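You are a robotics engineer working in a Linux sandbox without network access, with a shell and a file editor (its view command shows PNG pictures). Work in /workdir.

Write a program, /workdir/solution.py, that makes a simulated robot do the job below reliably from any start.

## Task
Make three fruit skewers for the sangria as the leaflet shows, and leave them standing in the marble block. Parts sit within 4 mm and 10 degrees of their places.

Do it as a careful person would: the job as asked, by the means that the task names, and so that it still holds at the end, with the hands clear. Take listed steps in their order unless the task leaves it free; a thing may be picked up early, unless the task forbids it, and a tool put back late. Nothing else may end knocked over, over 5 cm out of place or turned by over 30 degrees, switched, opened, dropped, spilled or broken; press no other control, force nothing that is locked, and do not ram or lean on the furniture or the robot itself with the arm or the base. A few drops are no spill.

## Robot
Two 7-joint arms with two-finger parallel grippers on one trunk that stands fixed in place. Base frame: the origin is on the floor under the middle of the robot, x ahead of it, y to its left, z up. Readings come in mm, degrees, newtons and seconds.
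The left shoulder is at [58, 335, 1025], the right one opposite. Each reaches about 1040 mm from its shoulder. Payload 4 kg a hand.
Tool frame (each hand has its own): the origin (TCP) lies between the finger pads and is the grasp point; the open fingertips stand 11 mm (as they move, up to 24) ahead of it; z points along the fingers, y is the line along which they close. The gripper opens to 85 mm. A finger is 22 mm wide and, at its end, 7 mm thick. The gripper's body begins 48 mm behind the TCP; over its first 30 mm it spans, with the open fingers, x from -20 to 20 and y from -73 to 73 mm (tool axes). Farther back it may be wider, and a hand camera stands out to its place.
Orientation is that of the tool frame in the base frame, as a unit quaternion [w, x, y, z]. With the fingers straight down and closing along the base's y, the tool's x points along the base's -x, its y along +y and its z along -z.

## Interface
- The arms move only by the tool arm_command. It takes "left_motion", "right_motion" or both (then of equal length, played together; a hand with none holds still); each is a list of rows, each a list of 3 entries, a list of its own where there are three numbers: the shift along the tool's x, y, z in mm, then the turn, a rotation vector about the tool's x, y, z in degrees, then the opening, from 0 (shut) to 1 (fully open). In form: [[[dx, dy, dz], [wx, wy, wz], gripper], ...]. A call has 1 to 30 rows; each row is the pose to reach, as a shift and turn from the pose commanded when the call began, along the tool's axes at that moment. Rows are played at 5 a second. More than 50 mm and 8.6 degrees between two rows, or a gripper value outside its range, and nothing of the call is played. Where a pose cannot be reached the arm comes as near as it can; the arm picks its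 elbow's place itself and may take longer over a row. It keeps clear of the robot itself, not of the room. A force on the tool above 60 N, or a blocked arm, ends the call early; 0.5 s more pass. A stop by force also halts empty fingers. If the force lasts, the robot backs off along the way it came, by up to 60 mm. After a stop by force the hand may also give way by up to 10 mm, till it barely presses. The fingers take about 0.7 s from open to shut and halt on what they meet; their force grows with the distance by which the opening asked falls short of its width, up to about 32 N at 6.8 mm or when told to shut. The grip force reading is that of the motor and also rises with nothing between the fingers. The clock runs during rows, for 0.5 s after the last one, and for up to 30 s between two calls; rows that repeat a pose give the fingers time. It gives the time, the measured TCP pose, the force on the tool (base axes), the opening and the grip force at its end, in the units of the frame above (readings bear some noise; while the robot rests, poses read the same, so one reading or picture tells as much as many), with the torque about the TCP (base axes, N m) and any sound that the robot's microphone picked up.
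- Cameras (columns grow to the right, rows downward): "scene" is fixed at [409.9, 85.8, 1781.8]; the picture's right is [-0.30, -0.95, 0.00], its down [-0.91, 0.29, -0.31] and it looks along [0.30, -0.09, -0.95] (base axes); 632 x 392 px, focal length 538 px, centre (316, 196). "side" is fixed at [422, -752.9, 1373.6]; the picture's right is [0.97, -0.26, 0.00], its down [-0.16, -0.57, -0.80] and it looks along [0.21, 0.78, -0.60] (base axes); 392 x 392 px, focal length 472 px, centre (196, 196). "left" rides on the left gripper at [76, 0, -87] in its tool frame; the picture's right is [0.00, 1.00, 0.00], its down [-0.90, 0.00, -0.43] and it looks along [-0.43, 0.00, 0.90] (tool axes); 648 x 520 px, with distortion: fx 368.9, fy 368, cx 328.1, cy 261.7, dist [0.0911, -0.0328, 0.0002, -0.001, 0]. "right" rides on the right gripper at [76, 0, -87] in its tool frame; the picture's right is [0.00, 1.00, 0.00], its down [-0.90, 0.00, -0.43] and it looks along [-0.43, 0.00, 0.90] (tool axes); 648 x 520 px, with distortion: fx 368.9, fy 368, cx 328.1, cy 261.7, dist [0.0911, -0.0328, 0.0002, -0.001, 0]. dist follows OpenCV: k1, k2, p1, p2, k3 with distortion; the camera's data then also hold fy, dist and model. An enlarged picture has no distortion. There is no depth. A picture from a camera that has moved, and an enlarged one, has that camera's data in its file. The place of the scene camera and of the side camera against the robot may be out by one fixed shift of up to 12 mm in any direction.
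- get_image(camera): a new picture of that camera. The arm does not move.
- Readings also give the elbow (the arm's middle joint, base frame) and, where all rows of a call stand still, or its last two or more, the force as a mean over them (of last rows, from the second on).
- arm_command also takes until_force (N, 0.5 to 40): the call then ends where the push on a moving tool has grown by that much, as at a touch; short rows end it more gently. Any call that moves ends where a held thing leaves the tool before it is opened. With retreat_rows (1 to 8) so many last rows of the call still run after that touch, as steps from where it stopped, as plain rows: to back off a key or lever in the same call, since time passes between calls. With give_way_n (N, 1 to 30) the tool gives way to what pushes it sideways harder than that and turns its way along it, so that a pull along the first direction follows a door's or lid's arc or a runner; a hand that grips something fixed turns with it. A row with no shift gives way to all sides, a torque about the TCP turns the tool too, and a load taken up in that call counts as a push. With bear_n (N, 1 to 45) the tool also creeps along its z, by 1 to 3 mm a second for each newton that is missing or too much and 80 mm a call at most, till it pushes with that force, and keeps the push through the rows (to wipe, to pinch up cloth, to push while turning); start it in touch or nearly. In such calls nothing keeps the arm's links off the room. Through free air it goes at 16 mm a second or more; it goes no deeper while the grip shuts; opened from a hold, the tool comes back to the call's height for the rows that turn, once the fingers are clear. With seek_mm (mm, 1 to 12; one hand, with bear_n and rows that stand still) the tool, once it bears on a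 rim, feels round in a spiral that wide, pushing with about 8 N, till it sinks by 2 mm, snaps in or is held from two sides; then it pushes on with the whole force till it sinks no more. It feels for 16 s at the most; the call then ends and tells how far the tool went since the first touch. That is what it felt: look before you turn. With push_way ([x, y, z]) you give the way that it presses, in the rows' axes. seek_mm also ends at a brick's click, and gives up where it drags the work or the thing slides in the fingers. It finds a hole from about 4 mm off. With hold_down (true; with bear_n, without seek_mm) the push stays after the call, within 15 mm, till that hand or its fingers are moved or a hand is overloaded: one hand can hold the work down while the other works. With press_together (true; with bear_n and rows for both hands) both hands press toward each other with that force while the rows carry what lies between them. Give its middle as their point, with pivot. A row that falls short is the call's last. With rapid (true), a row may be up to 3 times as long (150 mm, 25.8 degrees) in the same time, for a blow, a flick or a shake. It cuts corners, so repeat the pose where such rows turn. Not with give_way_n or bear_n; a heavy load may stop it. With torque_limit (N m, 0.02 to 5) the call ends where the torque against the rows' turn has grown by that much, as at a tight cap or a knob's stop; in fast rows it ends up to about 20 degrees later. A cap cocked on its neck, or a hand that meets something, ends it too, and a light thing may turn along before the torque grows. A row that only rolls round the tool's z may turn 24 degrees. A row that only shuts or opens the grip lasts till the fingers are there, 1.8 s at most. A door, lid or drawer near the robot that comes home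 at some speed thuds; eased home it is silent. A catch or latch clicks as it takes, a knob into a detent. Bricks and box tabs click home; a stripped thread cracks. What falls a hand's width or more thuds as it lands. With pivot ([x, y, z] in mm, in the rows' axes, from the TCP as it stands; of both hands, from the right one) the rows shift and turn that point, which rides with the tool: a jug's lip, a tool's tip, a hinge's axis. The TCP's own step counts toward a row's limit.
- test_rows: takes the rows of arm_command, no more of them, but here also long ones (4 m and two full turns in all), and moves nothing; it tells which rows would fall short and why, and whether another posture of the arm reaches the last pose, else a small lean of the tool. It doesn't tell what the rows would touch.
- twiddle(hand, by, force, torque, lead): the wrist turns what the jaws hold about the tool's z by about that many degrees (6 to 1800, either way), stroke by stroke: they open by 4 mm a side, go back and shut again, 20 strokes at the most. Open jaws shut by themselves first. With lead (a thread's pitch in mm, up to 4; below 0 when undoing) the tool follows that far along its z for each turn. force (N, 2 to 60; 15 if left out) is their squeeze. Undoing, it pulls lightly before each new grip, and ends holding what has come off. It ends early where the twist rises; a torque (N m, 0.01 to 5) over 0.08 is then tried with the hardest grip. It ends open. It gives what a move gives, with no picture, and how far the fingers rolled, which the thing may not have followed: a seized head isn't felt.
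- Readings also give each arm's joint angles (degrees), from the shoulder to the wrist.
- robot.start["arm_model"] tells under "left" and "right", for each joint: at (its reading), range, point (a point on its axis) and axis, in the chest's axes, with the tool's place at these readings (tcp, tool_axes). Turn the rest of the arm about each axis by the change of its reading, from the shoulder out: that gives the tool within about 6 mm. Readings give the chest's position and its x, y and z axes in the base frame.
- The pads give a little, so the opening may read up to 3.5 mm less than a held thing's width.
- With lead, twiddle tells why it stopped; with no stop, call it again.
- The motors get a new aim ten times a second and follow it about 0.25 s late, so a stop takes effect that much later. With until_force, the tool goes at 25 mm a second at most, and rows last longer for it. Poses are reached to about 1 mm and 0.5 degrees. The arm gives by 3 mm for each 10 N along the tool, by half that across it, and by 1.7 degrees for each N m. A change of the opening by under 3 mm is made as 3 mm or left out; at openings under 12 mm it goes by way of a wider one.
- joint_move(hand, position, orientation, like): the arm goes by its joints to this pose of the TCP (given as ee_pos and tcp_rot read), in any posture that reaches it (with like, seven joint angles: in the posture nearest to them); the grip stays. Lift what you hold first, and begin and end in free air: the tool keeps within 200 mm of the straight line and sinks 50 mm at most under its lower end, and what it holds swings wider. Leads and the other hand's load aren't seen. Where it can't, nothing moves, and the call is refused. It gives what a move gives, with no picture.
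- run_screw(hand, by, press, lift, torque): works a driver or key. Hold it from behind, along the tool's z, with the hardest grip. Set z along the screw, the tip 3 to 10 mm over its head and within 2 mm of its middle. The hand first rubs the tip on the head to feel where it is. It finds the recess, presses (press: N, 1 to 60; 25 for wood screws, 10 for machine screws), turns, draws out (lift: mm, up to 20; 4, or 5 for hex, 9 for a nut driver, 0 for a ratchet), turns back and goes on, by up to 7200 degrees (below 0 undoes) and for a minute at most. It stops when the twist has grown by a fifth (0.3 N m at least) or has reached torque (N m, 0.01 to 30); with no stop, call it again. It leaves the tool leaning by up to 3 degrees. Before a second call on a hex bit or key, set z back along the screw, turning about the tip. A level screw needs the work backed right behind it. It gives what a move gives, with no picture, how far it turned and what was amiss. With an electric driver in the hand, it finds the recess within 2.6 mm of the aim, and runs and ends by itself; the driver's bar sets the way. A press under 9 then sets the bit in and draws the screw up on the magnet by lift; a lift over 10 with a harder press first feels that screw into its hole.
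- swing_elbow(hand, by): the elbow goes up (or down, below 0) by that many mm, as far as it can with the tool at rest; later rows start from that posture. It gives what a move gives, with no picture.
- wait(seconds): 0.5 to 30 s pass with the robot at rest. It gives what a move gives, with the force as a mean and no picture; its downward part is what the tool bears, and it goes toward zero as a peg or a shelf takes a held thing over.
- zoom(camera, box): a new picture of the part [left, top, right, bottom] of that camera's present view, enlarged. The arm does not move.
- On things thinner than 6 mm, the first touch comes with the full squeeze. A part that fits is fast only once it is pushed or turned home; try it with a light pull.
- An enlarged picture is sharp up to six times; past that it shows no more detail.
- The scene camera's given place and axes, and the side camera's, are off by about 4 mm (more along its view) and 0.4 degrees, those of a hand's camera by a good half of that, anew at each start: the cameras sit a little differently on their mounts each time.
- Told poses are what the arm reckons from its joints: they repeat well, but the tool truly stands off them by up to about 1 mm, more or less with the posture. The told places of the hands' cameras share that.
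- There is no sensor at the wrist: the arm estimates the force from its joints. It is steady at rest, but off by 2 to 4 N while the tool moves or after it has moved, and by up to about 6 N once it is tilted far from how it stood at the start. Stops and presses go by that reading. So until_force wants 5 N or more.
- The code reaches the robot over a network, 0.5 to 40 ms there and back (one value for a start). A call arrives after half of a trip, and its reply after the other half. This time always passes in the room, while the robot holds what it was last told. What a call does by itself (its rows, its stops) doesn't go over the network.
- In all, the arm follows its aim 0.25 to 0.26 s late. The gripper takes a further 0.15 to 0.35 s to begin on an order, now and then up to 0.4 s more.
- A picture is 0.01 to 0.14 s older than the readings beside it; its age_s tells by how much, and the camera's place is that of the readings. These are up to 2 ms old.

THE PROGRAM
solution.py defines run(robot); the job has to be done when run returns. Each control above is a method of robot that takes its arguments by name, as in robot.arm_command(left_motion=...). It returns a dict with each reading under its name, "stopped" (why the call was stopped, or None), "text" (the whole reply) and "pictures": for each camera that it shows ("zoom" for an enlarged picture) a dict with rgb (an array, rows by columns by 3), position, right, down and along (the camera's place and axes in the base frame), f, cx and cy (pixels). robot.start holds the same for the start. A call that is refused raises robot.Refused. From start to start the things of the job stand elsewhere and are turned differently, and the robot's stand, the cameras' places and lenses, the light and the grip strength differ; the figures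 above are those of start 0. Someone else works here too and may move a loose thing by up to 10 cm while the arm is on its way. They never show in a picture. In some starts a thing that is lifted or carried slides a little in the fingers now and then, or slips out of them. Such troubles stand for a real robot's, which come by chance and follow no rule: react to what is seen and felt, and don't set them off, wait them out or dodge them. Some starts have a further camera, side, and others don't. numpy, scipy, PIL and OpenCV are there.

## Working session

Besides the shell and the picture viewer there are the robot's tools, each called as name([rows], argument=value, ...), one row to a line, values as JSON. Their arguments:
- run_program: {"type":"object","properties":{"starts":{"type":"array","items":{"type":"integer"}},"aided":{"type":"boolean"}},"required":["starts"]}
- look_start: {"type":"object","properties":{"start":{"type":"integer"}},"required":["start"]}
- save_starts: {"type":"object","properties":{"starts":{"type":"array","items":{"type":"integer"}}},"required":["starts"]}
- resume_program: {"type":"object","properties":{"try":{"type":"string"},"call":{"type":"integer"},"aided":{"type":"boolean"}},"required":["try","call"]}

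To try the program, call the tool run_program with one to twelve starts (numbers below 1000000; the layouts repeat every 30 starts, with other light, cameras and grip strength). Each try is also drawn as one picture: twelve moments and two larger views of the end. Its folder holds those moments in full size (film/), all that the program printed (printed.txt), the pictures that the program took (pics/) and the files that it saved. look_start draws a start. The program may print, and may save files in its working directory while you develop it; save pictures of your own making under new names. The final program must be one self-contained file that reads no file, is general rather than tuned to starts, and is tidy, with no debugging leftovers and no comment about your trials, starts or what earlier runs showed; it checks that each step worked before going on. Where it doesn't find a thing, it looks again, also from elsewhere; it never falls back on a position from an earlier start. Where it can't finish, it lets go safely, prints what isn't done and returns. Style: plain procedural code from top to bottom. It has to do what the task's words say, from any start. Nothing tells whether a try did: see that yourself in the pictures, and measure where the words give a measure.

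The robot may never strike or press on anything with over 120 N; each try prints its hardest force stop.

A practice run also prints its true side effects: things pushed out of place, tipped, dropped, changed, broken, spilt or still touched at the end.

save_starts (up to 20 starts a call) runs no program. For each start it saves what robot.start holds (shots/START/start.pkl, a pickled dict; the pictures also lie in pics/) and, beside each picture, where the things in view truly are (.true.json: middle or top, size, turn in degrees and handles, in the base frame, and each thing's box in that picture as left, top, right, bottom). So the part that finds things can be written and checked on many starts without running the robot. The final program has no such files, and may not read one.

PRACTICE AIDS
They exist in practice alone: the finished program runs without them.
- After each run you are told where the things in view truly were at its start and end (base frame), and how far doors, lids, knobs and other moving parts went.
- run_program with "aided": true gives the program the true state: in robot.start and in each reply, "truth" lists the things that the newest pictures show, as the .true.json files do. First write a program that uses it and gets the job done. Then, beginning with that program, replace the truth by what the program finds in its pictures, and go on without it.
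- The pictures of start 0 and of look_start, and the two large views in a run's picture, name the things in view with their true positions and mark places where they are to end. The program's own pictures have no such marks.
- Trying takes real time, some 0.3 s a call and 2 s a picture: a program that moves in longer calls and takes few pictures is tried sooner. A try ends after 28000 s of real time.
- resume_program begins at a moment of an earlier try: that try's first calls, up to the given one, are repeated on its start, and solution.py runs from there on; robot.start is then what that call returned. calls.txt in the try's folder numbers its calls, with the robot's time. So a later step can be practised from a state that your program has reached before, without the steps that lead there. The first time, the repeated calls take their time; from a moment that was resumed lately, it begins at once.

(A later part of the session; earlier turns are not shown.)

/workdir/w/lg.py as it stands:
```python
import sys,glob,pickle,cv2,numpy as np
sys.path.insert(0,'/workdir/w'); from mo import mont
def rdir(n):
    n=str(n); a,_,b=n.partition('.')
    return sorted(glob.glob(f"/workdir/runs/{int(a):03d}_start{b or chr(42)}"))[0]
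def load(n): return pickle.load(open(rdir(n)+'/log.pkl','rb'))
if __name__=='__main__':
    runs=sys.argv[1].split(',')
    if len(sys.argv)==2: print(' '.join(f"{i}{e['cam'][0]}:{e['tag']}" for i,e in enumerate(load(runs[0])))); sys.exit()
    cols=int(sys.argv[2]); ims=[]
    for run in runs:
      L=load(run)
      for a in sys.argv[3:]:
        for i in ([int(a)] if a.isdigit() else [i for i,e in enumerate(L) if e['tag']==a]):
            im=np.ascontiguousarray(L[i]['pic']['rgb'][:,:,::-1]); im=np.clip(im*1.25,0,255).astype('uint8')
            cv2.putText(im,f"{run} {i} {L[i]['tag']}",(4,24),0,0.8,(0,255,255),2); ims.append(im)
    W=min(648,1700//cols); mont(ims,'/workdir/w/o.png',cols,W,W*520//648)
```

```bash
cd /workdir; sed -n 700,1050p w/main.py
```

```text
    return 0.5 * max(0, reach - 710) ** 2 + 2 * max(0, 380 - reach) + 0.3 * max(0, crossing) + 4 * max(0, twist - 145)


def alike(grasp, other, degrees, distance):
    return (grasp.hand == other.hand and np.linalg.norm(grasp.angles - other.angles) < degrees
            and apart(grasp.thing.at, other.thing.at) < distance)


def choose_grasp(job, kind, last=None):
    """The easiest grasp, with room for the hand, on any loose thing of this kind; the last one while it will do."""
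    options = []
    for thing in [thing for thing in job.things if thing.kind == kind]:
        maps = obstacle_maps(job, job.hand, but=thing)
        for (hand, side), spare in product(SIDE.items(), (14, 6)):
            for taken in ways_for_skewer(job, thing) if kind == "skewer" else ways_for_fruit(thing, side):
                grasp = grasp_of(thing, hand, taken, spare)
                cost = taken.cost + strain(hand, grasp.position, grasp.angles) + 2 * (14 - spare)
                cost += 80 * sum(alike(grasp, failed, 25, 15) for failed in job.failed)
                options.append((cost - 20 * bool(last and alike(grasp, last, 5, 15)), grasp, maps))
    least, best = 3 * BLOCKED, None
    for cost, grasp, maps in sorted(options, key=lambda option: option[0]):
        if cost < least:
            body = grasp.position + hand_points(grasp.opening) @ attitude(*grasp.angles).T
            cost += min(crowding(maps, body, -1), 200 + crowding(maps, body + (BOARD - TABLE) * UP, -1))
            if cost < least and crowding(maps, body + 40 * UP) < BLOCKED:
                least, best = cost, grasp
    if not best:
        raise Setback(f"no loose {kind} is seen within reach")
    return best


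def reach_for(job, kind):
    """Bring the open fingers round a thing of this kind, following it if it has been moved."""
    grasp = None
    for _ in range(8):
        planned = choose_grasp(job, kind, grasp)
        hand = planned.hand
        use(job, hand)
        job.opening[hand] = planned.opening
        job.failed.append(planned)
        travel(job, hand, planned.position + 55 * UP, planned.angles, settle=2)
        job.failed.pop()
        if not planned.thing.lean:
            examine(job, hand, planned.thing)
        grasp = choose_grasp(job, kind, planned)
        if not alike(grasp, planned, 5, 7):
            continue
        job.opening[hand] = grasp.opening
        job.failed.append(grasp)
        move(job, hand, grasp.position + 42 * UP, grasp.angles, settle=1)
        lower(job, hand, grasp.position + 8 * UP, step=5)
        height = lower(job, hand, grasp.position - 14 * UP, grasp.position[2] + 4, step=2)
        rise = height - finger_drop(grasp.angles[1], grasp.opening) - grasp.thing.at[2]
        if rise < BOARD - TABLE + 2:
            job.failed.pop()
            grasp.ground = grasp.thing.at[2] + rise
            move(job, hand, grasp.position + rise * UP, settle=1)
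            if grasp.end is not None:
                return grasp
            examine(job, hand, grasp.thing)
            for thing in job.things:
                if thing.kind == kind and not thing.lean and apart(thing.at, grasp.thing.at) < 4:
                    grasp.thing = thing
                    return grasp
        move(job, hand, pose(job, hand)[0] + 55 * UP, step=20)
    raise Setback(f"the fingers did not get round a {kind}")


def close_on(job, grasp):
    """Shut the fingers on the thing between them and lift it a little."""
    hand, thing, part = grasp.hand, grasp.thing, PARTS[grasp.thing.kind]
    set_opening(job, hand, 0)
    if not grasp.width - 10 < job.reply[hand + "_opening"] < grasp.width + 2:
        job.failed.append(grasp)
        set_opening(job, hand, grasp.opening)
        raise Setback(f"the fingers did not close on the {thing.kind}")
    position, axes = pose(job, hand)
    foot = np.append(thing.at[:2], grasp.ground)
    if thing.kind == "skewer":
        foot += part.width / 2 * UP - HANDLE_LENGTH / 2 * heading(thing.yaw)
        points = foot - 8 * UP + np.outer(np.arange(0, HANDLE_LENGTH + PIN_LENGTH, 5), heading(thing.yaw))
    else:
        points = np.concatenate([foot + circle(part.width / 2) + height * UP for height in (0, part.height)])
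    job.things = [other for other in job.things if other is not thing]
    job.load = Record(kind=thing.kind, grasp=grasp, foot=(foot - position) @ axes * [1, 0, 1],
                      points=(points - position) @ axes, least=8)
    move(job, hand, position + 42 * UP, step=15)


def put_down(job):
    """Lay the held thing on a free spot in front of the block, turned crosswise, where it is easy to take again."""
    hand, grasp = job.hand, job.load.grasp
    turn = grasp.thing.yaw - grasp.angles[0] if job.load.kind == "skewer" or grasp.thing.lean else 0
    maps, options = obstacle_maps(job, hand), []
    for bearing in range(-180, 180, 30):
        angles = (bearing - turn, grasp.angles[1] if grasp.end is None else grasp.end)
        body = np.concatenate([hand_points(grasp.width + 14), job.load.points]) @ attitude(*angles).T
        for x, y in product(range(570, 700, 30), range(-100, 101, 50)):
            spot = np.array([x, y, TABLE - body[:, 2].min()])
            cost = abs(abs(bearing) - 90) / 2 + apart(spot, (630, 0)) / 10 + strain(hand, spot, angles)
            options.append((cost + crowding(maps, spot + body, -2), spot, angles))
    _, spot, angles = min(options, key=lambda option: option[0])
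    travel(job, hand, spot + 45 * UP, angles, step=25)
    lower(job, hand, spot - 14 * UP, spot[2] + 6)
    move(job, hand, pose(job, hand)[0] + UP)
    job.load = None
    set_opening(job, hand, grasp.width + 14)
    move(job, hand, pose(job, hand)[0] + 55 * UP, step=20)
    scan(job, hand, view_from(job, hand, (spot[0] - 40, spot[1], 960)))


def pick(job, kind):
    """Take a loose thing of this kind, ready for use; one that lies badly is first laid down afresh."""
    for _ in range(5):
        park(job, job.hand)
        grasp = reach_for(job, kind)
        close_on(job, grasp)
        if grasp.end is None:
            return
        put_down(job)
    raise Setback(f"the {kind} does not come to lie as it should")


# ---------------------------------------------------------------- putting together

def holding_at(job, foot, angles):
    """Where the TCP has to be for the foot of the held thing to be at that point."""
    return foot - attitude(*angles) @ job.load.foot


def held_foot(job):
    """Where the foot of the held thing is reckoned to be."""
    position, axes = pose(job, job.hand)
    return position + axes @ job.load.foot


def note_foot(job, foot):
    """Keep how the held thing sits in the fingers, given where a picture shows its foot."""
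    if foot is None:
        raise Setback(f"the {job.load.kind} does not sit in the fingers as it should")
    position, axes = pose(job, job.hand)
    job.load.foot = (foot - position) @ axes


def aim_at_socket(job, mouth, yaw):
    """Look at the held handle and the socket below it; returns where the socket's mouth is."""
    pic = look(job, job.hand, held_foot(job) + 36 * UP, 80)
    note_foot(job, fit_handle(pic, held_foot(job), yaw, (4, 2, 20)))
    half = SOCKET_WIDTH / 2
    rim = turned(np.concatenate([pieces([[3 - half, -half, 0], [0.5 - half, -half, 0]], 1.2),
                                 pieces([[-half, 2 - half, 0], [-half, half - 2, 0]], 3),
                                 pieces([[0.5 - half, half, 0], [3 - half, half, 0]], 1.2)]) - 0.8 * UP, yaw)
    shift, quality = fit_edges(pic, pic["log"][..., 2], lambda shift: mouth + rim + [*shift, 0], (0, 0), (5, 5))
    return mouth + [*shift, 0] if quality > 0.7 else mouth


def handle_is_in(job, mouth, yaw):
    """Whether the held handle stands deep in the socket, also if it has slid in the fingers."""
    foot = held_foot(job)
    if foot[2] > mouth[2] - SOCKET_DEPTH + 4:
        foot = fit_handle(look(job, job.hand, foot + 36 * UP, 80), foot - 8 * UP, yaw, (0.1, 2, 16), sunk=True)
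    return foot is not None and foot[2] < mouth[2] - SOCKET_DEPTH / 2


def stand_skewer(job, index):
    """Turn the held skewer upright and let its handle down into a socket."""
    hand, block = job.hand, job.blocks[job.hand]
    angles = (block.yaw, job.load.grasp.angles[1] + 90)
    front = block.top - 135 * heading(block.yaw) + SIDE[hand] * SOCKET_PITCH / 2 * heading(block.yaw + 90)
    travel(job, hand, holding_at(job, front + 28 * UP, angles), angles, step=25, settle=2)
    block = fit_block(look(job, hand), block)
    if not block:
        raise Setback("the block is not where it was")
    mouth, angles = socket(block, index), (block.yaw, angles[1])
    move(job, hand, holding_at(job, mouth + 28 * UP - 60 * heading(block.yaw), angles), angles, step=25)
    move(job, hand, holding_at(job, mouth + 24 * UP, angles), step=25, settle=2)
    for attempt in range(3):
        mouth = aim_at_socket(job, mouth, block.yaw)
        lower(job, hand, holding_at(job, mouth + 9 * UP, angles), step=5)
        if not handle_is_in(job, mouth, block.yaw):
            mouth = aim_at_socket(job, mouth, block.yaw)
            at_mouth = holding_at(job, mouth, angles)
            lower(job, hand, at_mouth + 4 * UP)
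            lower(job, hand, at_mouth - (SOCKET_DEPTH + 12) * UP, at_mouth[2] - SOCKET_DEPTH + 4, step=2)
        if attempt and not handle_is_in(job, mouth, block.yaw):
            command(job, hand, [(np.zeros(3), np.zeros(3))] * 3, bear_n=8, seek_mm=3,
                    push_way=list(-UP @ pose(job, hand)[1]))
        if handle_is_in(job, mouth, block.yaw):
            return let_go(job, hand)
        move(job, hand, pose(job, hand)[0] + 22 * UP, step=10, settle=2)
    raise Setback("the handle does not go into the socket")


def look_down_bore(job):
    """Find how the held fruit sits in the fingers; returns the picture."""
    pic = look(job, job.hand, held_foot(job), 1.2 * PARTS[job.load.kind].width + 16)
    note_foot(job, fit_bore(pic, job.load.kind, held_foot(job), (7, 4, 10)))
    return pic


def aim_at_pin(job, tip, angles):
    """Bring the held fruit's bore over a pin's tip, looking through it; returns where the tip is."""
    for _ in range(4):
        move(job, job.hand, holding_at(job, tip + 10 * UP, angles), step=20, settle=2)
        pic = look_down_bore(job)
        foot = held_foot(job)
        sight = foot - pic["position"]
        seen = find_tip(pic, foot + sight * (tip[2] - foot[2]) / sight[2], 2.8)
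        tip = tip if seen is None else seen
        if apart(tip, foot) < 1.5:
            break
    return tip


def thread_fruit(job, index):
    """Carry the held fruit to a skewer, low over the table, and slide it down the pin."""
    hand, block = job.hand, job.blocks[job.hand]
    angles, ahead = (block.yaw, THREADING_TILT), heading(block.yaw)
    rest = seat(job, hand, index, len(job.stacks[index]) - 1)
    tip = seat(job, hand, index, 0) + PIN_LENGTH * UP
    here = pose(job, hand)[0]
    front = holding_at(job, tip - 115 * ahead, angles)
    if here[0] > front[0]:
        travel(job, hand, np.array([front[0], *here[1:]]), job.load.grasp.angles, step=25)
    travel(job, hand, np.array([*front[:2], here[2]]), angles, step=25)
    move(job, hand, front + 12 * UP, step=25)
    for back in (58, 68, 50):
        move(job, hand, holding_at(job, tip + 12 * UP - back * ahead, angles), step=25, settle=2)
        seen = fit_pin(look(job, hand, tip - 10 * UP, 40), tip, block.yaw)
        if seen is not None:
            break
    else:
        raise Setback("the pin is not where it should be")
    tip = seen
    look_down_bore(job)
    for _ in range(3):
        tip = aim_at_pin(job, tip, angles)
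        at_tip = holding_at(job, tip, angles)
        lower(job, hand, at_tip + 5 * UP)
        if lower(job, hand, at_tip - 16 * UP, step=2, force=6) < at_tip[2] - 12:
            seated = holding_at(job, np.append(tip[:2], rest[2]), angles)
            lower(job, hand, seated + 8 * UP, step=5)
            if lower(job, hand, seated - 12 * UP, seated[2] + 5, step=2, force=6) > seated[2] - 6:
                return let_go(job, hand)
        move(job, hand, np.append(pose(job, hand)[0][:2], at_tip[2] + 10), step=10)
    raise Setback(f"the {job.load.kind} does not go onto the pin")


def let_go(job, hand):
    """Open the fingers and draw them back from a skewer in the block."""
    kind, job.load = job.load.kind, None
    position, axes = pose(job, hand)
    move(job, hand, position + 0.5 * UP)
    set_opening(job, hand, PARTS[kind].width + 14)
    move(job, hand, position - 55 * axes[:, 2] + 10 * UP, step=15)


def in_place(job, kind, index):
    """Look whether a skewer, or a fruit on it, is where it belongs."""
    hand, part, layer = job.hand, PARTS[kind], len(job.stacks[index]) - 1
    yaw = job.blocks[hand].yaw
    rest = seat(job, hand, index, max(layer, 0))
    travel(job, hand, rest + 40 * UP - 105 * heading(yaw), (yaw, 55), settle=1)
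    if kind == "skewer":
        points = rest + turned([[-8, y, z] for y in (-5, -2.5, 0, 2.5, 5) for z in range(-32, -4, 4)], yaw)
    else:
        radius, height = (0.3 * part.width, part.height) if part.height < 20 else (0.45 * part.width, 0.6 * part.height)
        points = rest + height * UP + turned(circle(radius)[8:17], yaw)
    pic = look(job, hand)
    return sample(colour_mask(pic["rgb"], kind).astype(np.float32), project(pic, points)).mean() > 0.7


def check_fingers(job):
    """After a slip, find out whether the fingers have caught the thing again; else open them.

    A skewer that slips while it is upright drops onto its handle, with its pin still between the fingers.
    """
    hand, load, job.slipped = job.hand, job.slipped, None
    position, (yaw, tilt) = pose(job, hand)[0], job.angles[hand]
    move(job, hand, position, settle=2)
    if load.kind == "skewer":
        load.least = 0.6
        load.points = np.concatenate([load.points, load.points[:21] - load.points[21] + load.points[0]])
        if tilt > 45 and job.reply[hand + "_opening"] < load.least:
            set_opening(job, hand, 30)
            move(job, hand, position - 28 * heading(yaw), step=10, settle=1)
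            set_opening(job, hand, 0)
    if job.reply[hand + "_opening"] > load.least:
        job.load = load
    else:
        set_opening(job, hand, 30)


def recover(job):
    """After a setback: rise clear, and lay down what is still held."""
    hand = job.hand
    job.angles[hand] = yaw_and_tilt(job, hand)
    if job.slipped:
        check_fingers(job)
    position, axes = pose(job, hand)
    rise = (960 if job.angles[hand][1] > 30 else 860) - position[2]
    if rise > 0:
        command(job, hand, [(share * rise * UP @ axes, np.zeros(3)) for share in np.linspace(0.1, 1, 10)])
    if job.load:
        put_down(job)


def add_part(job, kind, index):
    """Put one part in its place, with a fresh look and another try after each setback."""
    job.failed, picked = [], False
    for attempt in range(12):
        try:
            if not job.surveyed:
                recover(job)
                if picked and in_place(job, kind, index):
                    return True
                survey(job, (0, -25, 25)[attempt % 3])
                job.surveyed, picked = True, False
            pick(job, kind)
            picked = True
            (stand_skewer if kind == "skewer" else thread_fruit)(job, index)
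            if in_place(job, kind, index):
                return True
            raise Setback("it is not seen in its place")
        except (Setback, job.robot.Refused) as setback:
            print(f"Setback with the {kind} for socket {index + 1}: {setback}.")
            job.surveyed = False
    return False


def run(robot):
    job = Record(robot=robot, reply=robot.start, hand="right", opening={hand: 85 for hand in SIDE}, load=None,
                 slipped=None, surveyed=False, things=[], failed=[], stacks=[[], [], []],
                 ground=np.full(MAP_SIZE, BLOCK_TOP, np.float32))
    job.cameras = {hand: told_camera(job, hand) for hand in SIDE}
    job.angles = {hand: yaw_and_tilt(job, hand) for hand in SIDE}
    job.blocks = {hand: Record(top=np.zeros(3), yaw=0) for hand in SIDE}
    for step, kind in enumerate(PARTS):
        for index, stack in enumerate(job.stacks):
            if len(stack) == step and add_part(job, kind, index):
                stack.append(kind)
    for _ in range(3):
        with suppress(Setback, robot.Refused):
            recover(job)
            park(job, job.hand)
            break
    for index, stack in enumerate(job.stacks):
        missing = list(PARTS)[len(stack):]
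        print(f"Skewer {index + 1}: " + ("not done, it lacks " + ", ".join(missing) if missing else "done"))
```

```bash
cd /workdir; cat w/dbg.py; echo ------; cat w/x3.py; echo -----; cat w/v.py; echo ----; cat w/g.py; echo ---; cat w/s.py; cat w/p.py; ls runs
```

```text
# ======== practice-only logging ========
import pickle, traceback, sys, time as _time
LOG = []
class _Spy:
    def __init__(s, robot): s._r = robot; s.start = robot.start; s.Refused = robot.Refused; s.n = 0
    def __getattr__(s, name):
        f = getattr(s._r, name)
        def call(**kw):
            s.n += 1
            if HOOK: HOOK(s, name, kw)
            try: r = f(**kw)
            except s._r.Refused as e:
                LOG.append(dict(t='refused', name=name, kw=kw, why=str(e))); raise
            st = []; fr = sys._getframe(1)
            while fr and fr.f_code.co_name != 'run': st.append(fr.f_code.co_name); fr = fr.f_back
            e = {k: v for k, v in r.items() if k != 'pictures'}
            e['pictures'] = {c: dict(p, rgb=cv2.imencode('.png', np.asarray(p['rgb']))[1]) for c, p in r.get('pictures', {}).items()}
            LOG.append(dict(t='call', n=s.n, name=name, kw=kw, r=e, stack=st[::-1]))
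            return r
        return call
HOOK = None
def _wrap(name):
    f = globals()[name]
    def g(*a, **k):
        out = f(*a, **k)
        job = a[0] if hasattr(a[0], 'robot') else None
        keep = [x for x in a if isinstance(x, (str, int, float, tuple)) or (isinstance(x, np.ndarray) and x.size < 10)]
        LOG.append(pickle.loads(pickle.dumps(dict(t='fn', name=name, by=sys._getframe(1).f_code.co_name, args=keep, out=out,
                   load=job and job.load and (job.load.kind, job.load.foot), things=job and name == 'scan' and job.things, cams=job and name == 'calibrate' and job.cameras))))
        return out
    globals()[name] = g
for _n in 'fit_handle fit_pin handle_is_in fit_edges fit_block find_tip fit_bore lower reach_for aim_at_socket aim_at_pin in_place pick calibrate scan choose_grasp fit_tipped close_on put_down check_fingers'.split(): _wrap(_n)
MAXSET = 30
_recover = recover
def recover(job):
    if sys._getframe(1).f_code.co_name == 'add_part':
        job.setbacks = getattr(job, 'setbacks', 0) + 1
        if job.setbacks >= MAXSET: raise KeyError('enough setbacks')
    _recover(job)
_run = run
def run(robot):
    t0 = _time.time(); spy = _Spy(robot)
    LOG.append(dict(t='start', r={k: v for k, v in robot.start.items()}))
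    try: _run(spy)
    except Exception: traceback.print_exc(file=sys.stdout)
    finally:
        pickle.dump(LOG, open('log.pkl', 'wb')); print('calls', spy.n, 'real', round(_time.time() - t0))
------

# ---- injected slips
import random
P = dict(skewer=0.6, orange=0.2, melon=0.5, lemon=0.2, strawberry=0.5); BUDGET = dict(skewer=3, orange=1, melon=2, lemon=1, strawberry=2); SEED = 0
_command = command
def command(job, hand, rows, **options):
    load = job.load
    if not hasattr(job, "rng"): job.rng = random.Random(SEED + int(abs(job.robot.start["left_ee_pos"][0]) * 10) + int(job.robot.start["pictures"]["left"]["rgb"].sum())); job.budget = dict(BUDGET)
    if load and not hasattr(load, "due"):
        go = job.budget[load.kind] > 0 and job.rng.random() < P[load.kind]
        load.due = job.reply["time"] + job.rng.uniform(0, 10 if load.kind == "skewer" else 14) if go else 1e9
    if load and "bear_n" not in options and job.opening[hand] == 0:
        k = max(0, int((load.due - job.reply["time"]) / 0.2))
        if k < len(rows):
            rows = (list(rows) + [rows[-1]] * 2)[:min(k + 3, 30)]; k = min(k, len(rows) - 3)
            motion = [[list(a), list(b), (load.grasp.width + 10) / 85 if i == k else 0] for i, (a, b) in enumerate(rows)]
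            motion[-1][:2] = motion[-2][:2]
            job.reply = job.robot.arm_command(**{hand + "_motion": motion}, **options)
            load.due = 1e9; job.budget[load.kind] -= 1
            st = []; fr = sys._getframe(1)
            while fr and fr.f_code.co_name != "add_part" and fr.f_back: st.append(fr.f_code.co_name); fr = fr.f_back
            print(f"[{job.robot.n}] inject {load.kind} {'/'.join(x for x in st[::-1] if x not in ('g', 'move'))[:40]} {pose(job, hand)[0].round()} {yaw_and_tilt(job, hand).round()} op {job.reply[hand + '_opening']}")
            job.slipped, job.load = load, None
            raise Setback("injected")
    return _command(job, hand, rows, **options)
_print = print
def print(*a, **k):
    if not str(a[0]).endswith("injected."): _print(*(((f"[{LOG and max(e.get('n', 0) for e in LOG[-30:])}]",) if str(a[0]).startswith("Setb") else ()) + a), **k)
-----
"""v.py RUN.START [from to] : trace"""
import sys; sys.path.insert(0,'/workdir/w')
from lg import *
from scipy.spatial.transform import Rotation
np.set_printoptions(suppress=True,precision=1,linewidth=220)
def tp(r,h):
    w,x,y,z=r[h+'_tcp_rot']; return np.array(r[h+'_ee_pos']),Rotation.from_quat([x,y,z,w]).as_matrix()
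def yt(R): return np.degrees(np.arctan2([R[0,1],R[2,0]],[-R[1,1],-R[2,2]]))
def short(o):
    if isinstance(o,np.ndarray): return str(o)
    if isinstance(o,(float,np.floating)): return f'{o:.2f}'
    if isinstance(o,(tuple,list)): return '('+', '.join(short(x) for x in o)+')'
    if isinstance(o,dict): return '{'+', '.join(k+':'+short(v) for k,v in o.items())+'}'
    if hasattr(o,'__dict__'): return short(vars(o))
    return str(o)
def rgb(p): return cv2.imdecode(p['rgb'],1) if p['rgb'].ndim<3 else p['rgb']
def trace(L,a=0,b=10**9,only=None):
    n=0
    for e in L:
        if e['t']=='call': n=e['n']
        if not a<=n<=b: continue
        if e['t']=='call':
            if only: continue
            r=e['r']; st='/'.join(x for x in e['stack'] if x not in('g','command','add_part','call'))
            if e['name'] in('get_image','zoom'): print(n,st,e['name'],e['kw'].get('camera')); continue
            h='left' if 'left_motion' in e['kw'] or e['kw'].get('hand')=='left' else 'right'
            t,R=tp(r,h); rows=e['kw'].get(h+'_motion',[])
            print(n,f"{r['time']:.0f}s",st,h[0],len(rows),t,yt(R),'op',r[h+'_opening'],'F',np.array(r[h+'_ft_force']),(r['stopped'] or '')[:48])
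        elif e['t']=='fn':
            if only and e['name'] not in only: continue
            print('   ',n,e['name'],'<',e['by'],short(e['args']),'->',short(e['out']),short(e['load']) if e['load'] else '', short({h:(c.place,c.gains*100) for h,c in e['cams'].items()}) if e.get('cams') else '')
        elif e['t']=='refused': print('REFUSED',e['name'],e['why'])
if __name__=='__main__':
    L=load(sys.argv[1]); a=int(sys.argv[2]) if len(sys.argv)>2 else 0; b=int(sys.argv[3]) if len(sys.argv)>3 else 10**9
    trace(L,a,b,sys.argv[4].split(',') if len(sys.argv)>4 else None)
----
"""g.py RUN.START a b : grasps and put-downs with the true loose things"""
from rp import *
np.set_printoptions(precision=0)
L=load(sys.argv[1]); a=int(sys.argv[2]); b=int(sys.argv[3]); n=0; truth=None; last=None
def T(kind): return [(tuple(int(v) for v in x.raw['centre']),int(x.raw['yaw']),x.raw['tilt']) for x in truths(Record(truth=truth or [])) if x.kind==kind and (abs(x.at[1])<190 or x.raw['tilt'] not in(0,180))and not(x.at[2]>815 and x.raw['tilt']<3)]
for e in L:
    if e['t']=='call':
        n=e['n']; r=e['r']
        if e['name'] in('get_image',): truth=r.get('truth')
        if a<=n<=b and e['name']=='arm_command':
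            h='left' if 'left_motion' in e['kw'] else 'right'; t,R=tp(r,h)
            if e['stack'][-2:]==['set_opening','command'] and 'put_down' in e['stack']: print(n,'   released',h,t,yt(R))
            s=r['stopped'] or ''
            if s and 'as was asked' not in s: print(n,'   STOP',s[:90])
    if not a<=n<=b or e['t']!='fn': continue
    if e['name']=='choose_grasp':
        g=e['out']; d=f"{g.thing.kind} {g.thing.at} yaw {g.thing.yaw:.0f} lean {g.thing.lean} {g.hand} {g.angles} w{g.width} op{g.opening} end {g.end and round(g.end)}"
        if d!=last: print(n,'choose',d,'| true',T(g.thing.kind))
        last=d
    if e['name']=='close_on': print(n,'   closed')
    if e['name']=='check_fingers': print(n,'   check_fingers ->',bool(e['load']))
    if e['name']=='in_place': print(n,'in_place',e['args'],e['out'])
---
"""summary of a run: fit qualities, aim errors, slides"""
from h import *
import collections,glob
def summary(run):
    L=load(run); Q=collections.defaultdict(list); n=0; cnt=collections.Counter(); notes=[]
    for e in L:
        if e['t']=='call':
            n=e['n']
            if 'seek_mm' in e['kw']: notes.append(f'seek@{n}')
            if e['name']=='joint_move': cnt['joint_move']+=1
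            s=e['r'].get('stopped') or ''
            if s and 'as was asked' not in s: notes.append(f'{n}:{s[:70]}')
            if 'out of reach' in e['r']['text']: notes.append(f'reach@{n}')
            if 'thud' in e['r']['text']: notes.append(f'thud@{n}')
        if e['t']=='refused': notes.append('REFUSED '+e['why'][:80])
        if e['t']=='fn':
            cnt[e['name']]+=1
            if e['name']=='fit_edges': Q[e['by']].append(e['out'][1])
            if e['name'] in('fit_pin','find_tip','fit_bore','fit_handle','fit_block') and e['out'] is None: notes.append(f"{e['name']}-None@{n}")
            if e['name']=='in_place' and not e['out']: notes.append(f'notinplace@{n}')
    print(run,'calls',n,'minq',{k:round(float(min(v)),2) for k,v in Q.items()},{k:cnt[k] for k in('pick','scan','aim_at_socket','aim_at_pin','fit_bore','joint_move')}); print('   ',' '.join(notes)); history(run,3)
if __name__=='__main__':
    for r in sys.argv[1].split(','):
        if '.' in r: summary(r)
        else:
            for d in sorted(glob.glob(f'/workdir/runs/{int(r):03d}_start*')): summary(r+'.'+d.split('start')[1])
"""p.py cols RUN.START:call ... : montage"""
from v import *
cols=int(sys.argv[1]); ims=[]; cache={}
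for a in sys.argv[2:]:
    run,ns=a.split(':')
    if run not in cache: cache={run:load(run)}
    for n in ns.split(','):
        e=[e for e in cache[run] if e['t']=='call' and e['n']==int(n)][0]
        p=list(e['r']['pictures'].values())[0]; im=np.clip(rgb(p)[:,:,::-1]*1.25,0,255).astype('uint8').copy()
        cv2.putText(im,f"{run}:{n}",(4,24),0,0.8,(0,255,255),2); ims.append(im)
W=min(648,1500//cols); mont(ims,'/workdir/w/o.png',cols,W,W*520//648)
002_start0
003_start0
004_start0
005_start0
006_start0
007_start1
007_start2
007_start3
007_start4
007_start5
007_start6
008_start2
009_start2
010_start2
011_start2
012_start0
012_start1
012_start5
012_start6
013_start10
013_start11
013_start12
013_start13
013_start14
013_start3
013_start4
013_start7
013_start8
013_start9
014_start104
014_start14
014_start15
014_start16
014_start17
014_start18
014_start19
014_start3
014_start31
014_start34
014_start44
014_start74
015_start1
015_start14
015_start16
015_start17
015_start18
015_start19
015_start2
015_start4
015_start44
015_start74
016_start0
016_start3
016_start5
016_start6
016_start7
016_start8
017_start0
017_start3
017_start5
017_start6
017_start7
017_start8
```

```bash
cd /workdir/w; cat ../runs/017_start3/printed.txt | head -40; python3 v.py 17.3 380 460 | cut -c1-200 | grep -v fit_edges | head -120
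```

```text
[28] inject skewer stand_skewer/travel [632. -52. 821.] [68. -1.] op 0.0
[92] inject skewer stand_skewer/lower [765. -14. 833.] [ 2. 80.] op 8.5
[132] inject skewer stand_skewer [706. -16. 855.] [ 2. 68.] op 0.0
[342] inject melon pick/close_on [683. 334. 817.] [-50.  40.] op 0.0
[396] inject melon thread_fruit/aim_at_pin [751.  63. 957.] [ 2. 40.] op 2.5
[454] Setback with the melon for socket 1: the melon does not go onto the pin.
[712] inject strawberry thread_fruit/aim_at_pin [771.  65. 955.] [ 2. 40.] op 10.5
Skewer 1: done
Skewer 2: done
Skewer 3: done
calls 824 real 806
380 640s pick/reach_for/travel/move l 9 [601.4 332.5 829.9] [-49.9  40.1] op 44.8 F [0.5 2.1 1.6] 
381 pick/reach_for/examine/look get_image left
    381 scan < examine (left) -> None  
382 pick/reach_for/examine/look zoom left
    382 fit_bore < examine (melon, [606. 325. 749.], (8, 8, 6)) -> [605.7 325.2 753.6]  
    382 choose_grasp < reach_for (melon) -> {thing:{kind:melon, at:[605.7 325.2 749. ], yaw:0.00, lean:0}, hand:left, angles:[-50.  40.], position:[600.1 331.9 775.2], width:31, opening:45, end:None} 
383 642s pick/reach_for/move l 2 [599.4 331.  818. ] [-49.9  40.1] op 44.8 F [1.  3.5 1.4] 
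384 644s pick/reach_for/lower/move l 7 [600.1 332.1 782.7] [-49.9  39.6] op 44.8 F [0.4 1.9 1.1] 
    384 lower < reach_for (left, [600.1 331.9 783.2]) -> 782.70  
385 646s pick/reach_for/lower/move l 11 [600.4 332.6 773. ] [-49.9  40.1] op 44.8 F [0.8 2.9 1.9] stopped in row 9 (left hand): the force on the t
    385 lower < reach_for (left, [600.1 331.9 761.2], 779.16) -> 773.00  
386 647s pick/reach_for/move l 2 [599.5 332.1 775.1] [-49.8  40. ] op 44.8 F [ 0.9  3.  -0.1] 
387 pick/reach_for/examine/look get_image left
    387 scan < examine (left) -> None  
388 pick/reach_for/examine/look zoom left
    388 fit_bore < examine (melon, [606. 325. 749.], (8, 8, 6)) -> [606.2 324.9 752. ]  
    388 reach_for < pick (melon) -> {thing:{kind:melon, at:[606.2 324.9 749. ], yaw:0.00, lean:0}, hand:left, angles:[-50.  40.], position:[600.1 331.9 775.2], width:31, opening:45, end:None, ground:7
389 650s pick/close_on/set_opening l 2 [599.5 332.  775.1] [-49.8  40.1] op 28.0 F [0.5 3.1 0.7] 
390 651s pick/close_on/move l 3 [599.8 332.3 817.2] [-50.4  40.1] op 28.0 F [ 0.2  2.8 -1.4] 
    390 close_on < pick () -> None (melon, [-9.2 -0.  26.1]) 
    390 pick < add_part (melon) -> None (melon, [-9.2 -0.  26.1]) 
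391 654s thread_fruit/travel/move l 12 [655.6  58.7 815.4] [ 1.5 40.2] op 28.5 F [-1.   2.8  0.7] 
392 656s thread_fruit/move l 6 [654.4  60.  959.8] [ 2.1 39.9] op 28.5 F [-1.3  0.6  0.2] 
393 657s thread_fruit/move l 5 [712.6  60.2 959.6] [ 1.5 40.1] op 28.5 F [-1.1  2.8 -0.4] 
394 thread_fruit/look zoom left
    394 fit_pin < thread_fruit ([779.8  63.  921.3], 1.63) -> [779.8  64.3 921.3]  
395 thread_fruit/look_down_bore/look zoom left
    395 fit_bore < look_down_bore (melon, [722.4  60.5 933.7], (7, 4, 10)) -> [722.8  60.4 933.5]  
396 659s thread_fruit/aim_at_pin/move l 3 [751.2  63.3 957.1] [ 1.6 39.9] op 2.5 F [-1.   2.4  0. ] stopped in row 3 (left hand): the held thing lef
397 660s recover/recover/check_fingers/move l 3 [751.1  63.2 957.4] [ 1.6 40. ] op 0.0 F [-1.   2.5 -0.3] 
398 662s recover/recover/check_fingers/set_opening l 2 [751.1  63.2 957.4] [ 1.6 40. ] op 30.0 F [-1.   2.6 -0.3] 
    398 check_fingers < recover () -> None  
399 664s recover/recover l 10 [750.9  63.4 959.6] [ 1.6 40. ] op 30.0 F [-0.6  2.3 -0.7] 
400 666s in_place/travel/move l 4 [673.9  59.9 867.9] [ 1.5 55. ] op 30.0 F [-0.3  2.2  0.8] 
401 in_place/look get_image left
    401 in_place < add_part (melon, 0) -> False  
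402 669s survey/set_opening l 2 [674.6  60.2 868.1] [ 1.5 55. ] op 84.8 F [-0.3  2.3  0.8] 
403 672s survey/view_from/travel/move l 9 [ 655.2  274.6 1000.5] [-0.1 25.2] op 84.8 F [-0.6  1.1  0.8] 
404 survey/view_from/look get_image left
405 674s survey/view_from/travel/move l 6 [ 584.5  170.  1000.3] [ 0.2 25.7] op 84.8 F [-0.9  1.9 -1.4] 
406 survey/view_from/look get_image left
407 676s survey/view_from/travel/move l 7 [665.3   0.2 958.8] [ 0.2 25.7] op 84.8 F [-0.2  1.5  0. ] 
408 survey/view_from/look get_image left
    408 fit_block < find_block () -> None  
    408 fit_block < find_block () -> None  
    408 fit_block < find_block () -> {top:[781.3 -16.7 786.6], yaw:1.35}  
409 680s survey/use/park/travel/move l 9 [562.1 329.6 999.6] [-0.3 25.3] op 84.8 F [-0.3  1.6  1.1] 
410 688s survey/use/park l 0 [560.7 329.8 999.6] [-0.  25.7] op 84.8 F [-0.2  1.4  0.3] 
411 690s survey/view_from/travel/move r 5 [ 655.3 -274.4  999.7] [-0.2 25.5] op 84.8 F [-1.2 -0.7 -0.8] 
412 survey/view_from/look get_image right
413 692s survey/view_from/travel/move r 6 [ 584.2 -171.1 1000.6] [ 0.2 25.7] op 84.8 F [-1.   0.6 -1.5] 
414 survey/view_from/look get_image right
415 694s survey/view_from/travel/move r 7 [665.3  -0.1 958.6] [ 0.1 25.2] op 84.8 F [-1.4  0.5 -0.2] 
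416 survey/view_from/look get_image right
    416 fit_block < find_block () -> None  
    416 fit_block < find_block () -> None  
    416 fit_block < find_block () -> {top:[781.9 -15.3 787.4], yaw:1.88}  
    416 scan < survey (left) -> None  
    416 scan < survey (right) -> None  
    416 scan < survey (left) -> None  
    416 scan < survey (right) -> None  
    416 scan < survey (left) -> None  
    416 scan < survey (right) -> None  
417 704s pick/park/travel/move r 9 [ 558.6 -329.   999.7] [-0.1 25.7] op 84.8 F [-0.5  0.8 -0.8] 
    417 choose_grasp < reach_for (melon) -> {thing:{kind:melon, at:[779. 236. 749.], yaw:0.00, lean:0}, hand:left, angles:[-50.  40.], position:[773.4 242.7 775.2], width:31, opening:45, end:None}  
418 707s pick/reach_for/travel/move l 10 [772.4 243.8 829.1] [-49.8  40. ] op 44.8 F [ 0.   2.4 -0.2] 
419 pick/reach_for/examine/look get_image left
    419 scan < examine (left) -> None  
420 pick/reach_for/examine/look zoom left
    420 fit_bore < examine (melon, [780. 236. 749.], (8, 8, 6)) -> [779.1 236.4 755.5]  
    420 choose_grasp < reach_for (melon) -> {thing:{kind:melon, at:[779.1 236.4 749. ], yaw:0.00, lean:0}, hand:left, angles:[-50.  40.], position:[773.5 243.  775.2], width:31, opening:45, end:None} 
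421 709s pick/reach_for/move l 2 [773.7 243.4 817.2] [-50.2  39.9] op 44.8 F [0.6 2.5 0.4] 
422 711s pick/reach_for/lower/move l 7 [773.3 243.1 783.5] [-50.3  39.9] op 44.8 F [0.3 2.5 1.6] 
    422 lower < reach_for (left, [773.5 243.  783.2]) -> 783.50  
423 714s pick/reach_for/lower/move l 12 [773.2 243.4 772.9] [-49.6  39.9] op 44.8 F [-0.3  3.4  2.3] stopped in row 10 (left hand): the force on the 
    423 lower < reach_for (left, [773.5 243.  761.2], 779.16) -> 772.90  
424 715s pick/reach_for/move l 2 [773.6 242.2 775. ] [-50.2  39.9] op 44.8 F [ 0.2  3.  -0.4] 
425 pick/reach_for/examine/look get_image left
    425 scan < examine (left) -> None  
426 pick/reach_for/examine/look zoom left
    426 fit_bore < examine (melon, [780. 236. 749.], (8, 8, 6)) -> [780.1 235.9 751.8]  
    426 reach_for < pick (melon) -> {thing:{kind:melon, at:[780.1 235.9 749. ], yaw:0.00, lean:0}, hand:left, angles:[-50.  40.], position:[773.5 243.  775.2], width:31, opening:45, end:None, ground:7
427 718s pick/close_on/set_opening l 2 [773.5 242.2 775.1] [-50.2  39.9] op 28.0 F [0.1 3.  0. ] 
428 719s pick/close_on/move l 3 [773.  241.9 816.9] [-49.7  40.2] op 28.0 F [ 0.   3.1 -0.7] 
    428 close_on < pick () -> None (melon, [-9.7 -0.  25.8]) 
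    428 pick < add_part (melon) -> None (melon, [-9.7 -0.  25.8]) 
429 721s thread_fruit/travel/move l 5 [656.  241.8 815.8] [-50.2  39.8] op 28.0 F [0.6 2.6 0.6] 
430 724s thread_fruit/travel/move l 8 [655.   59.2 818.8] [ 1.3 39.8] op 28.0 F [-1.2  1.2 -1. ] 
431 726s thread_fruit/move l 7 [655.3  58.8 969.4] [ 1.3 40.4] op 28.0 F [-1.7  1.9 -0.9] 
432 728s thread_fruit/move l 5 [711.7  60.5 969.1] [ 1.3 39.9] op 28.0 F [-2.   1.8  0.4] 
433 thread_fruit/look zoom left
    433 fit_pin < thread_fruit ([779.5  61.3 931.6], 1.35) -> [775.7  63.8 931.6]  
434 thread_fruit/look_down_bore/look zoom left
    434 fit_bore < look_down_bore (melon, [720.8  60.7 943.1], (7, 4, 10)) -> [721.1  60.6 943. ]  
435 730s thread_fruit/aim_at_pin/move l 5 [766.4  63.6 968. ] [ 1.3 39.9] op 28.0 F [-0.1  1.8  0.5] 
436 thread_fruit/aim_at_pin/look_down_bore/look zoom left
    436 fit_bore < look_down_bore (melon, [775.8  63.7 941.9], (7, 4, 10)) -> [775.8  63.7 941.2]  
    436 find_tip < aim_at_pin ([776.3  63.8 931.6], 2.80) -> [775.5  61.6 931.6]  
437 732s thread_fruit/aim_at_pin/move l 3 [765.7  61.  967.6] [ 1.4 40.2] op 28.0 F [0.3 1.9 0.9] 
438 thread_fruit/aim_at_pin/look_down_bore/look zoom left
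    438 fit_bore < look_down_bore (melon, [775.3  61.3 940.9], (7, 4, 10)) -> [775.   61.3 941.9]  
    438 find_tip < aim_at_pin ([775.6  61.4 931.6], 2.80) -> [775.   60.3 931.6]  
    438 aim_at_pin < thread_fruit ([775.7  63.8 931.6], (1.35, 40)) -> [775.   60.3 931.6] (melon, [-9.5  0.1 25.6]) 
439 734s thread_fruit/lower/move l 2 [766.   59.9 963.5] [ 1.4 39.9] op 28.0 F [-0.2  1.9  0.8] 
    439 lower < thread_fruit (left, [765.8  60.2 962.4]) -> 963.50 (melon, [-9.5  0.1 25.6]) 
440 737s thread_fruit/lower/move l 12 [766.2  60.  948.5] [ 1.3 39.9] op 28.0 F [0.2 2.2 2.3] stopped in row 12 (left hand): the force on the 
441 738s thread_fruit/lower/move l 4 [765.8  60.4 948.5] [ 1.2 40.1] op 28.0 F [-0.1  2.4  1.3] stopped in row 4 (left hand): the force on the t
    441 lower < thread_fruit (left, [765.8  60.2 941.4]) -> 948.50 (melon, [-9.5  0.1 25.6]) 
442 739s thread_fruit/move l 2 [765.6  60.7 966.4] [ 1.8 40. ] op 28.0 F [-0.6  1.3 -2.4] 
443 740s thread_fruit/aim_at_pin/move l 3 [766.3  59.8 967.6] [ 1.3 39.8] op 28.0 F [-1.   1.6 -1.8] 
444 thread_fruit/aim_at_pin/look_down_bore/look zoom left
    444 fit_bore < look_down_bore (melon, [775.4  59.9 941.9], (7, 4, 10)) -> [775.7  59.9 941. ]  
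    444 find_tip < aim_at_pin ([776.1  60.  931.6], 2.80) -> [776.1  60.4 931.6]  
    444 aim_at_pin < thread_fruit ([775.   60.3 931.6], (1.35, 40)) -> [776.1  60.4 931.6] (melon, [-9.8  0.1 26.4]) 
445 742s thread_fruit/lower/move l 2 [765.6  59.7 963.3] [ 1.3 40.3] op 28.0 F [-0.6  0.9 -0.3] 
    445 lower < thread_fruit (left, [766.6  60.2 963.2]) -> 963.30 (melon, [-9.8  0.1 26.4]) 
446 745s thread_fruit/lower/move l 11 [767.8  61.  948.6] [ 1.2 40.2] op 28.0 F [-1.4  1.7  1.2] stopped in row 11 (left hand): the force on the 
447 746s thread_fruit/lower/move l 4 [766.7  60.  948.4] [ 1.3 40.1] op 28.0 F [-1.2  1.9  6.5] 
    447 lower < thread_fruit (left, [766.6  60.2 942.2]) -> 948.40 (melon, [-9.8  0.1 26.4]) 
448 747s thread_fruit/move l 2 [766.3  60.4 960.9] [ 1.3 39.5] op 28.0 F [-2.3  1.4 -1. ] 
```

```bash
cd /workdir/w; python3 v.py 17.3 0 2000 fit_block | cut -c1-200; python3 v.py 17.8 0 2000 fit_block | cut -c1-200
```

```text
    9 fit_block < find_block () -> {top:[781.4 -14.2 777. ], yaw:1.35}  
    17 fit_block < find_block () -> {top:[782.2 -12.  777. ], yaw:1.99}  
    40 fit_block < find_block () -> {top:[781.8 -14.2 776.9], yaw:1.35}  
    47 fit_block < find_block () -> {top:[782.3 -12.  776.7], yaw:1.95}  
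    59 fit_block < stand_skewer () -> {top:[784.3 -13.3 776.1], yaw:2.07}  
    85 fit_block < stand_skewer () -> {top:[784.9 -13.9 776.2], yaw:1.98}  
    111 fit_block < find_block () -> {top:[781.4 -14.3 776.3], yaw:1.48}  
    119 fit_block < find_block () -> {top:[782.1 -12.  776.8], yaw:1.98}  
    131 fit_block < stand_skewer () -> {top:[784.3 -13.3 776.1], yaw:1.94}  
    147 fit_block < find_block () -> {top:[781.2 -14.4 777. ], yaw:1.53}  
    155 fit_block < find_block () -> {top:[782.4 -12.5 777.2], yaw:1.99}  
    194 fit_block < stand_skewer () -> {top:[784.2 -13.6 775.5], yaw:1.92}  
    220 fit_block < stand_skewer () -> {top:[783.9 -13.9 775. ], yaw:1.38}  
    352 fit_block < find_block () -> {top:[782.  -14.9 776.3], yaw:1.63}  
    360 fit_block < find_block () -> {top:[782.9 -13.1 775.9], yaw:2.26}  
    408 fit_block < find_block () -> None  
    408 fit_block < find_block () -> None  
    408 fit_block < find_block () -> {top:[781.3 -16.7 786.6], yaw:1.35}  
    416 fit_block < find_block () -> None  
    416 fit_block < find_block () -> None  
    416 fit_block < find_block () -> {top:[781.9 -15.3 787.4], yaw:1.88}  
    473 fit_block < find_block () -> {top:[782.3 -14.3 775.1], yaw:1.31}  
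    480 fit_block < find_block () -> {top:[782.5 -12.9 775.7], yaw:1.89}  
    724 fit_block < find_block () -> {top:[782.2 -14.3 774.6], yaw:1.31}  
    733 fit_block < find_block () -> {top:[782.4 -12.3 775.7], yaw:2.04}  
    9 fit_block < find_block () -> {top:[774.8   4.9 776.8], yaw:-1.76}  
    17 fit_block < find_block () -> {top:[775.8   5.3 777.6], yaw:-1.76}  
    29 fit_block < stand_skewer () -> {top:[777.    5.9 777. ], yaw:-1.84}  
    65 fit_block < find_block () -> {top:[774.8   5.3 776.7], yaw:-1.76}  
    73 fit_block < find_block () -> {top:[775.9   5.6 777.7], yaw:-1.80}  
    95 fit_block < find_block () -> {top:[774.2   5.1 776.8], yaw:-1.65}  
    103 fit_block < find_block () -> {top:[775.6   5.6 778.7], yaw:-1.76}  
    117 fit_block < stand_skewer () -> {top:[777.2   5.9 777.1], yaw:-1.91}  
    159 fit_block < find_block () -> {top:[774.8   5.1 776.8], yaw:-1.76}  
    167 fit_block < find_block () -> {top:[775.9   4.9 778. ], yaw:-1.89}  
    184 fit_block < find_block () -> {top:[774.6   5.4 776.8], yaw:-1.76}  
    191 fit_block < find_block () -> {top:[775.4   5.5 778.4], yaw:-1.80}  
    203 fit_block < stand_skewer () -> {top:[777.1   5.4 776.1], yaw:-1.73}  
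    335 fit_block < find_block () -> {top:[775.2   5.6 775.1], yaw:-1.87}  
    344 fit_block < find_block () -> {top:[776.1   5.4 777.2], yaw:-2.03}  
    400 fit_block < find_block () -> {top:[775.8   5.7 774.9], yaw:-1.98}  
    408 fit_block < find_block () -> {top:[776.2   5.7 776.3], yaw:-2.00}  
    588 fit_block < find_block () -> {top:[775.1   5.2 775. ], yaw:-1.72}  
    596 fit_block < find_block () -> {top:[776.1   5.6 777.3], yaw:-1.83}  
    665 fit_block < find_block () -> None  
    665 fit_block < find_block () -> None  
    665 fit_block < find_block () -> None  
    673 fit_block < find_block () -> {top:[774.4   4.6 775.7], yaw:-1.84}  
    682 fit_block < find_block () -> {top:[776.    4.5 777.5], yaw:-1.88}  
```

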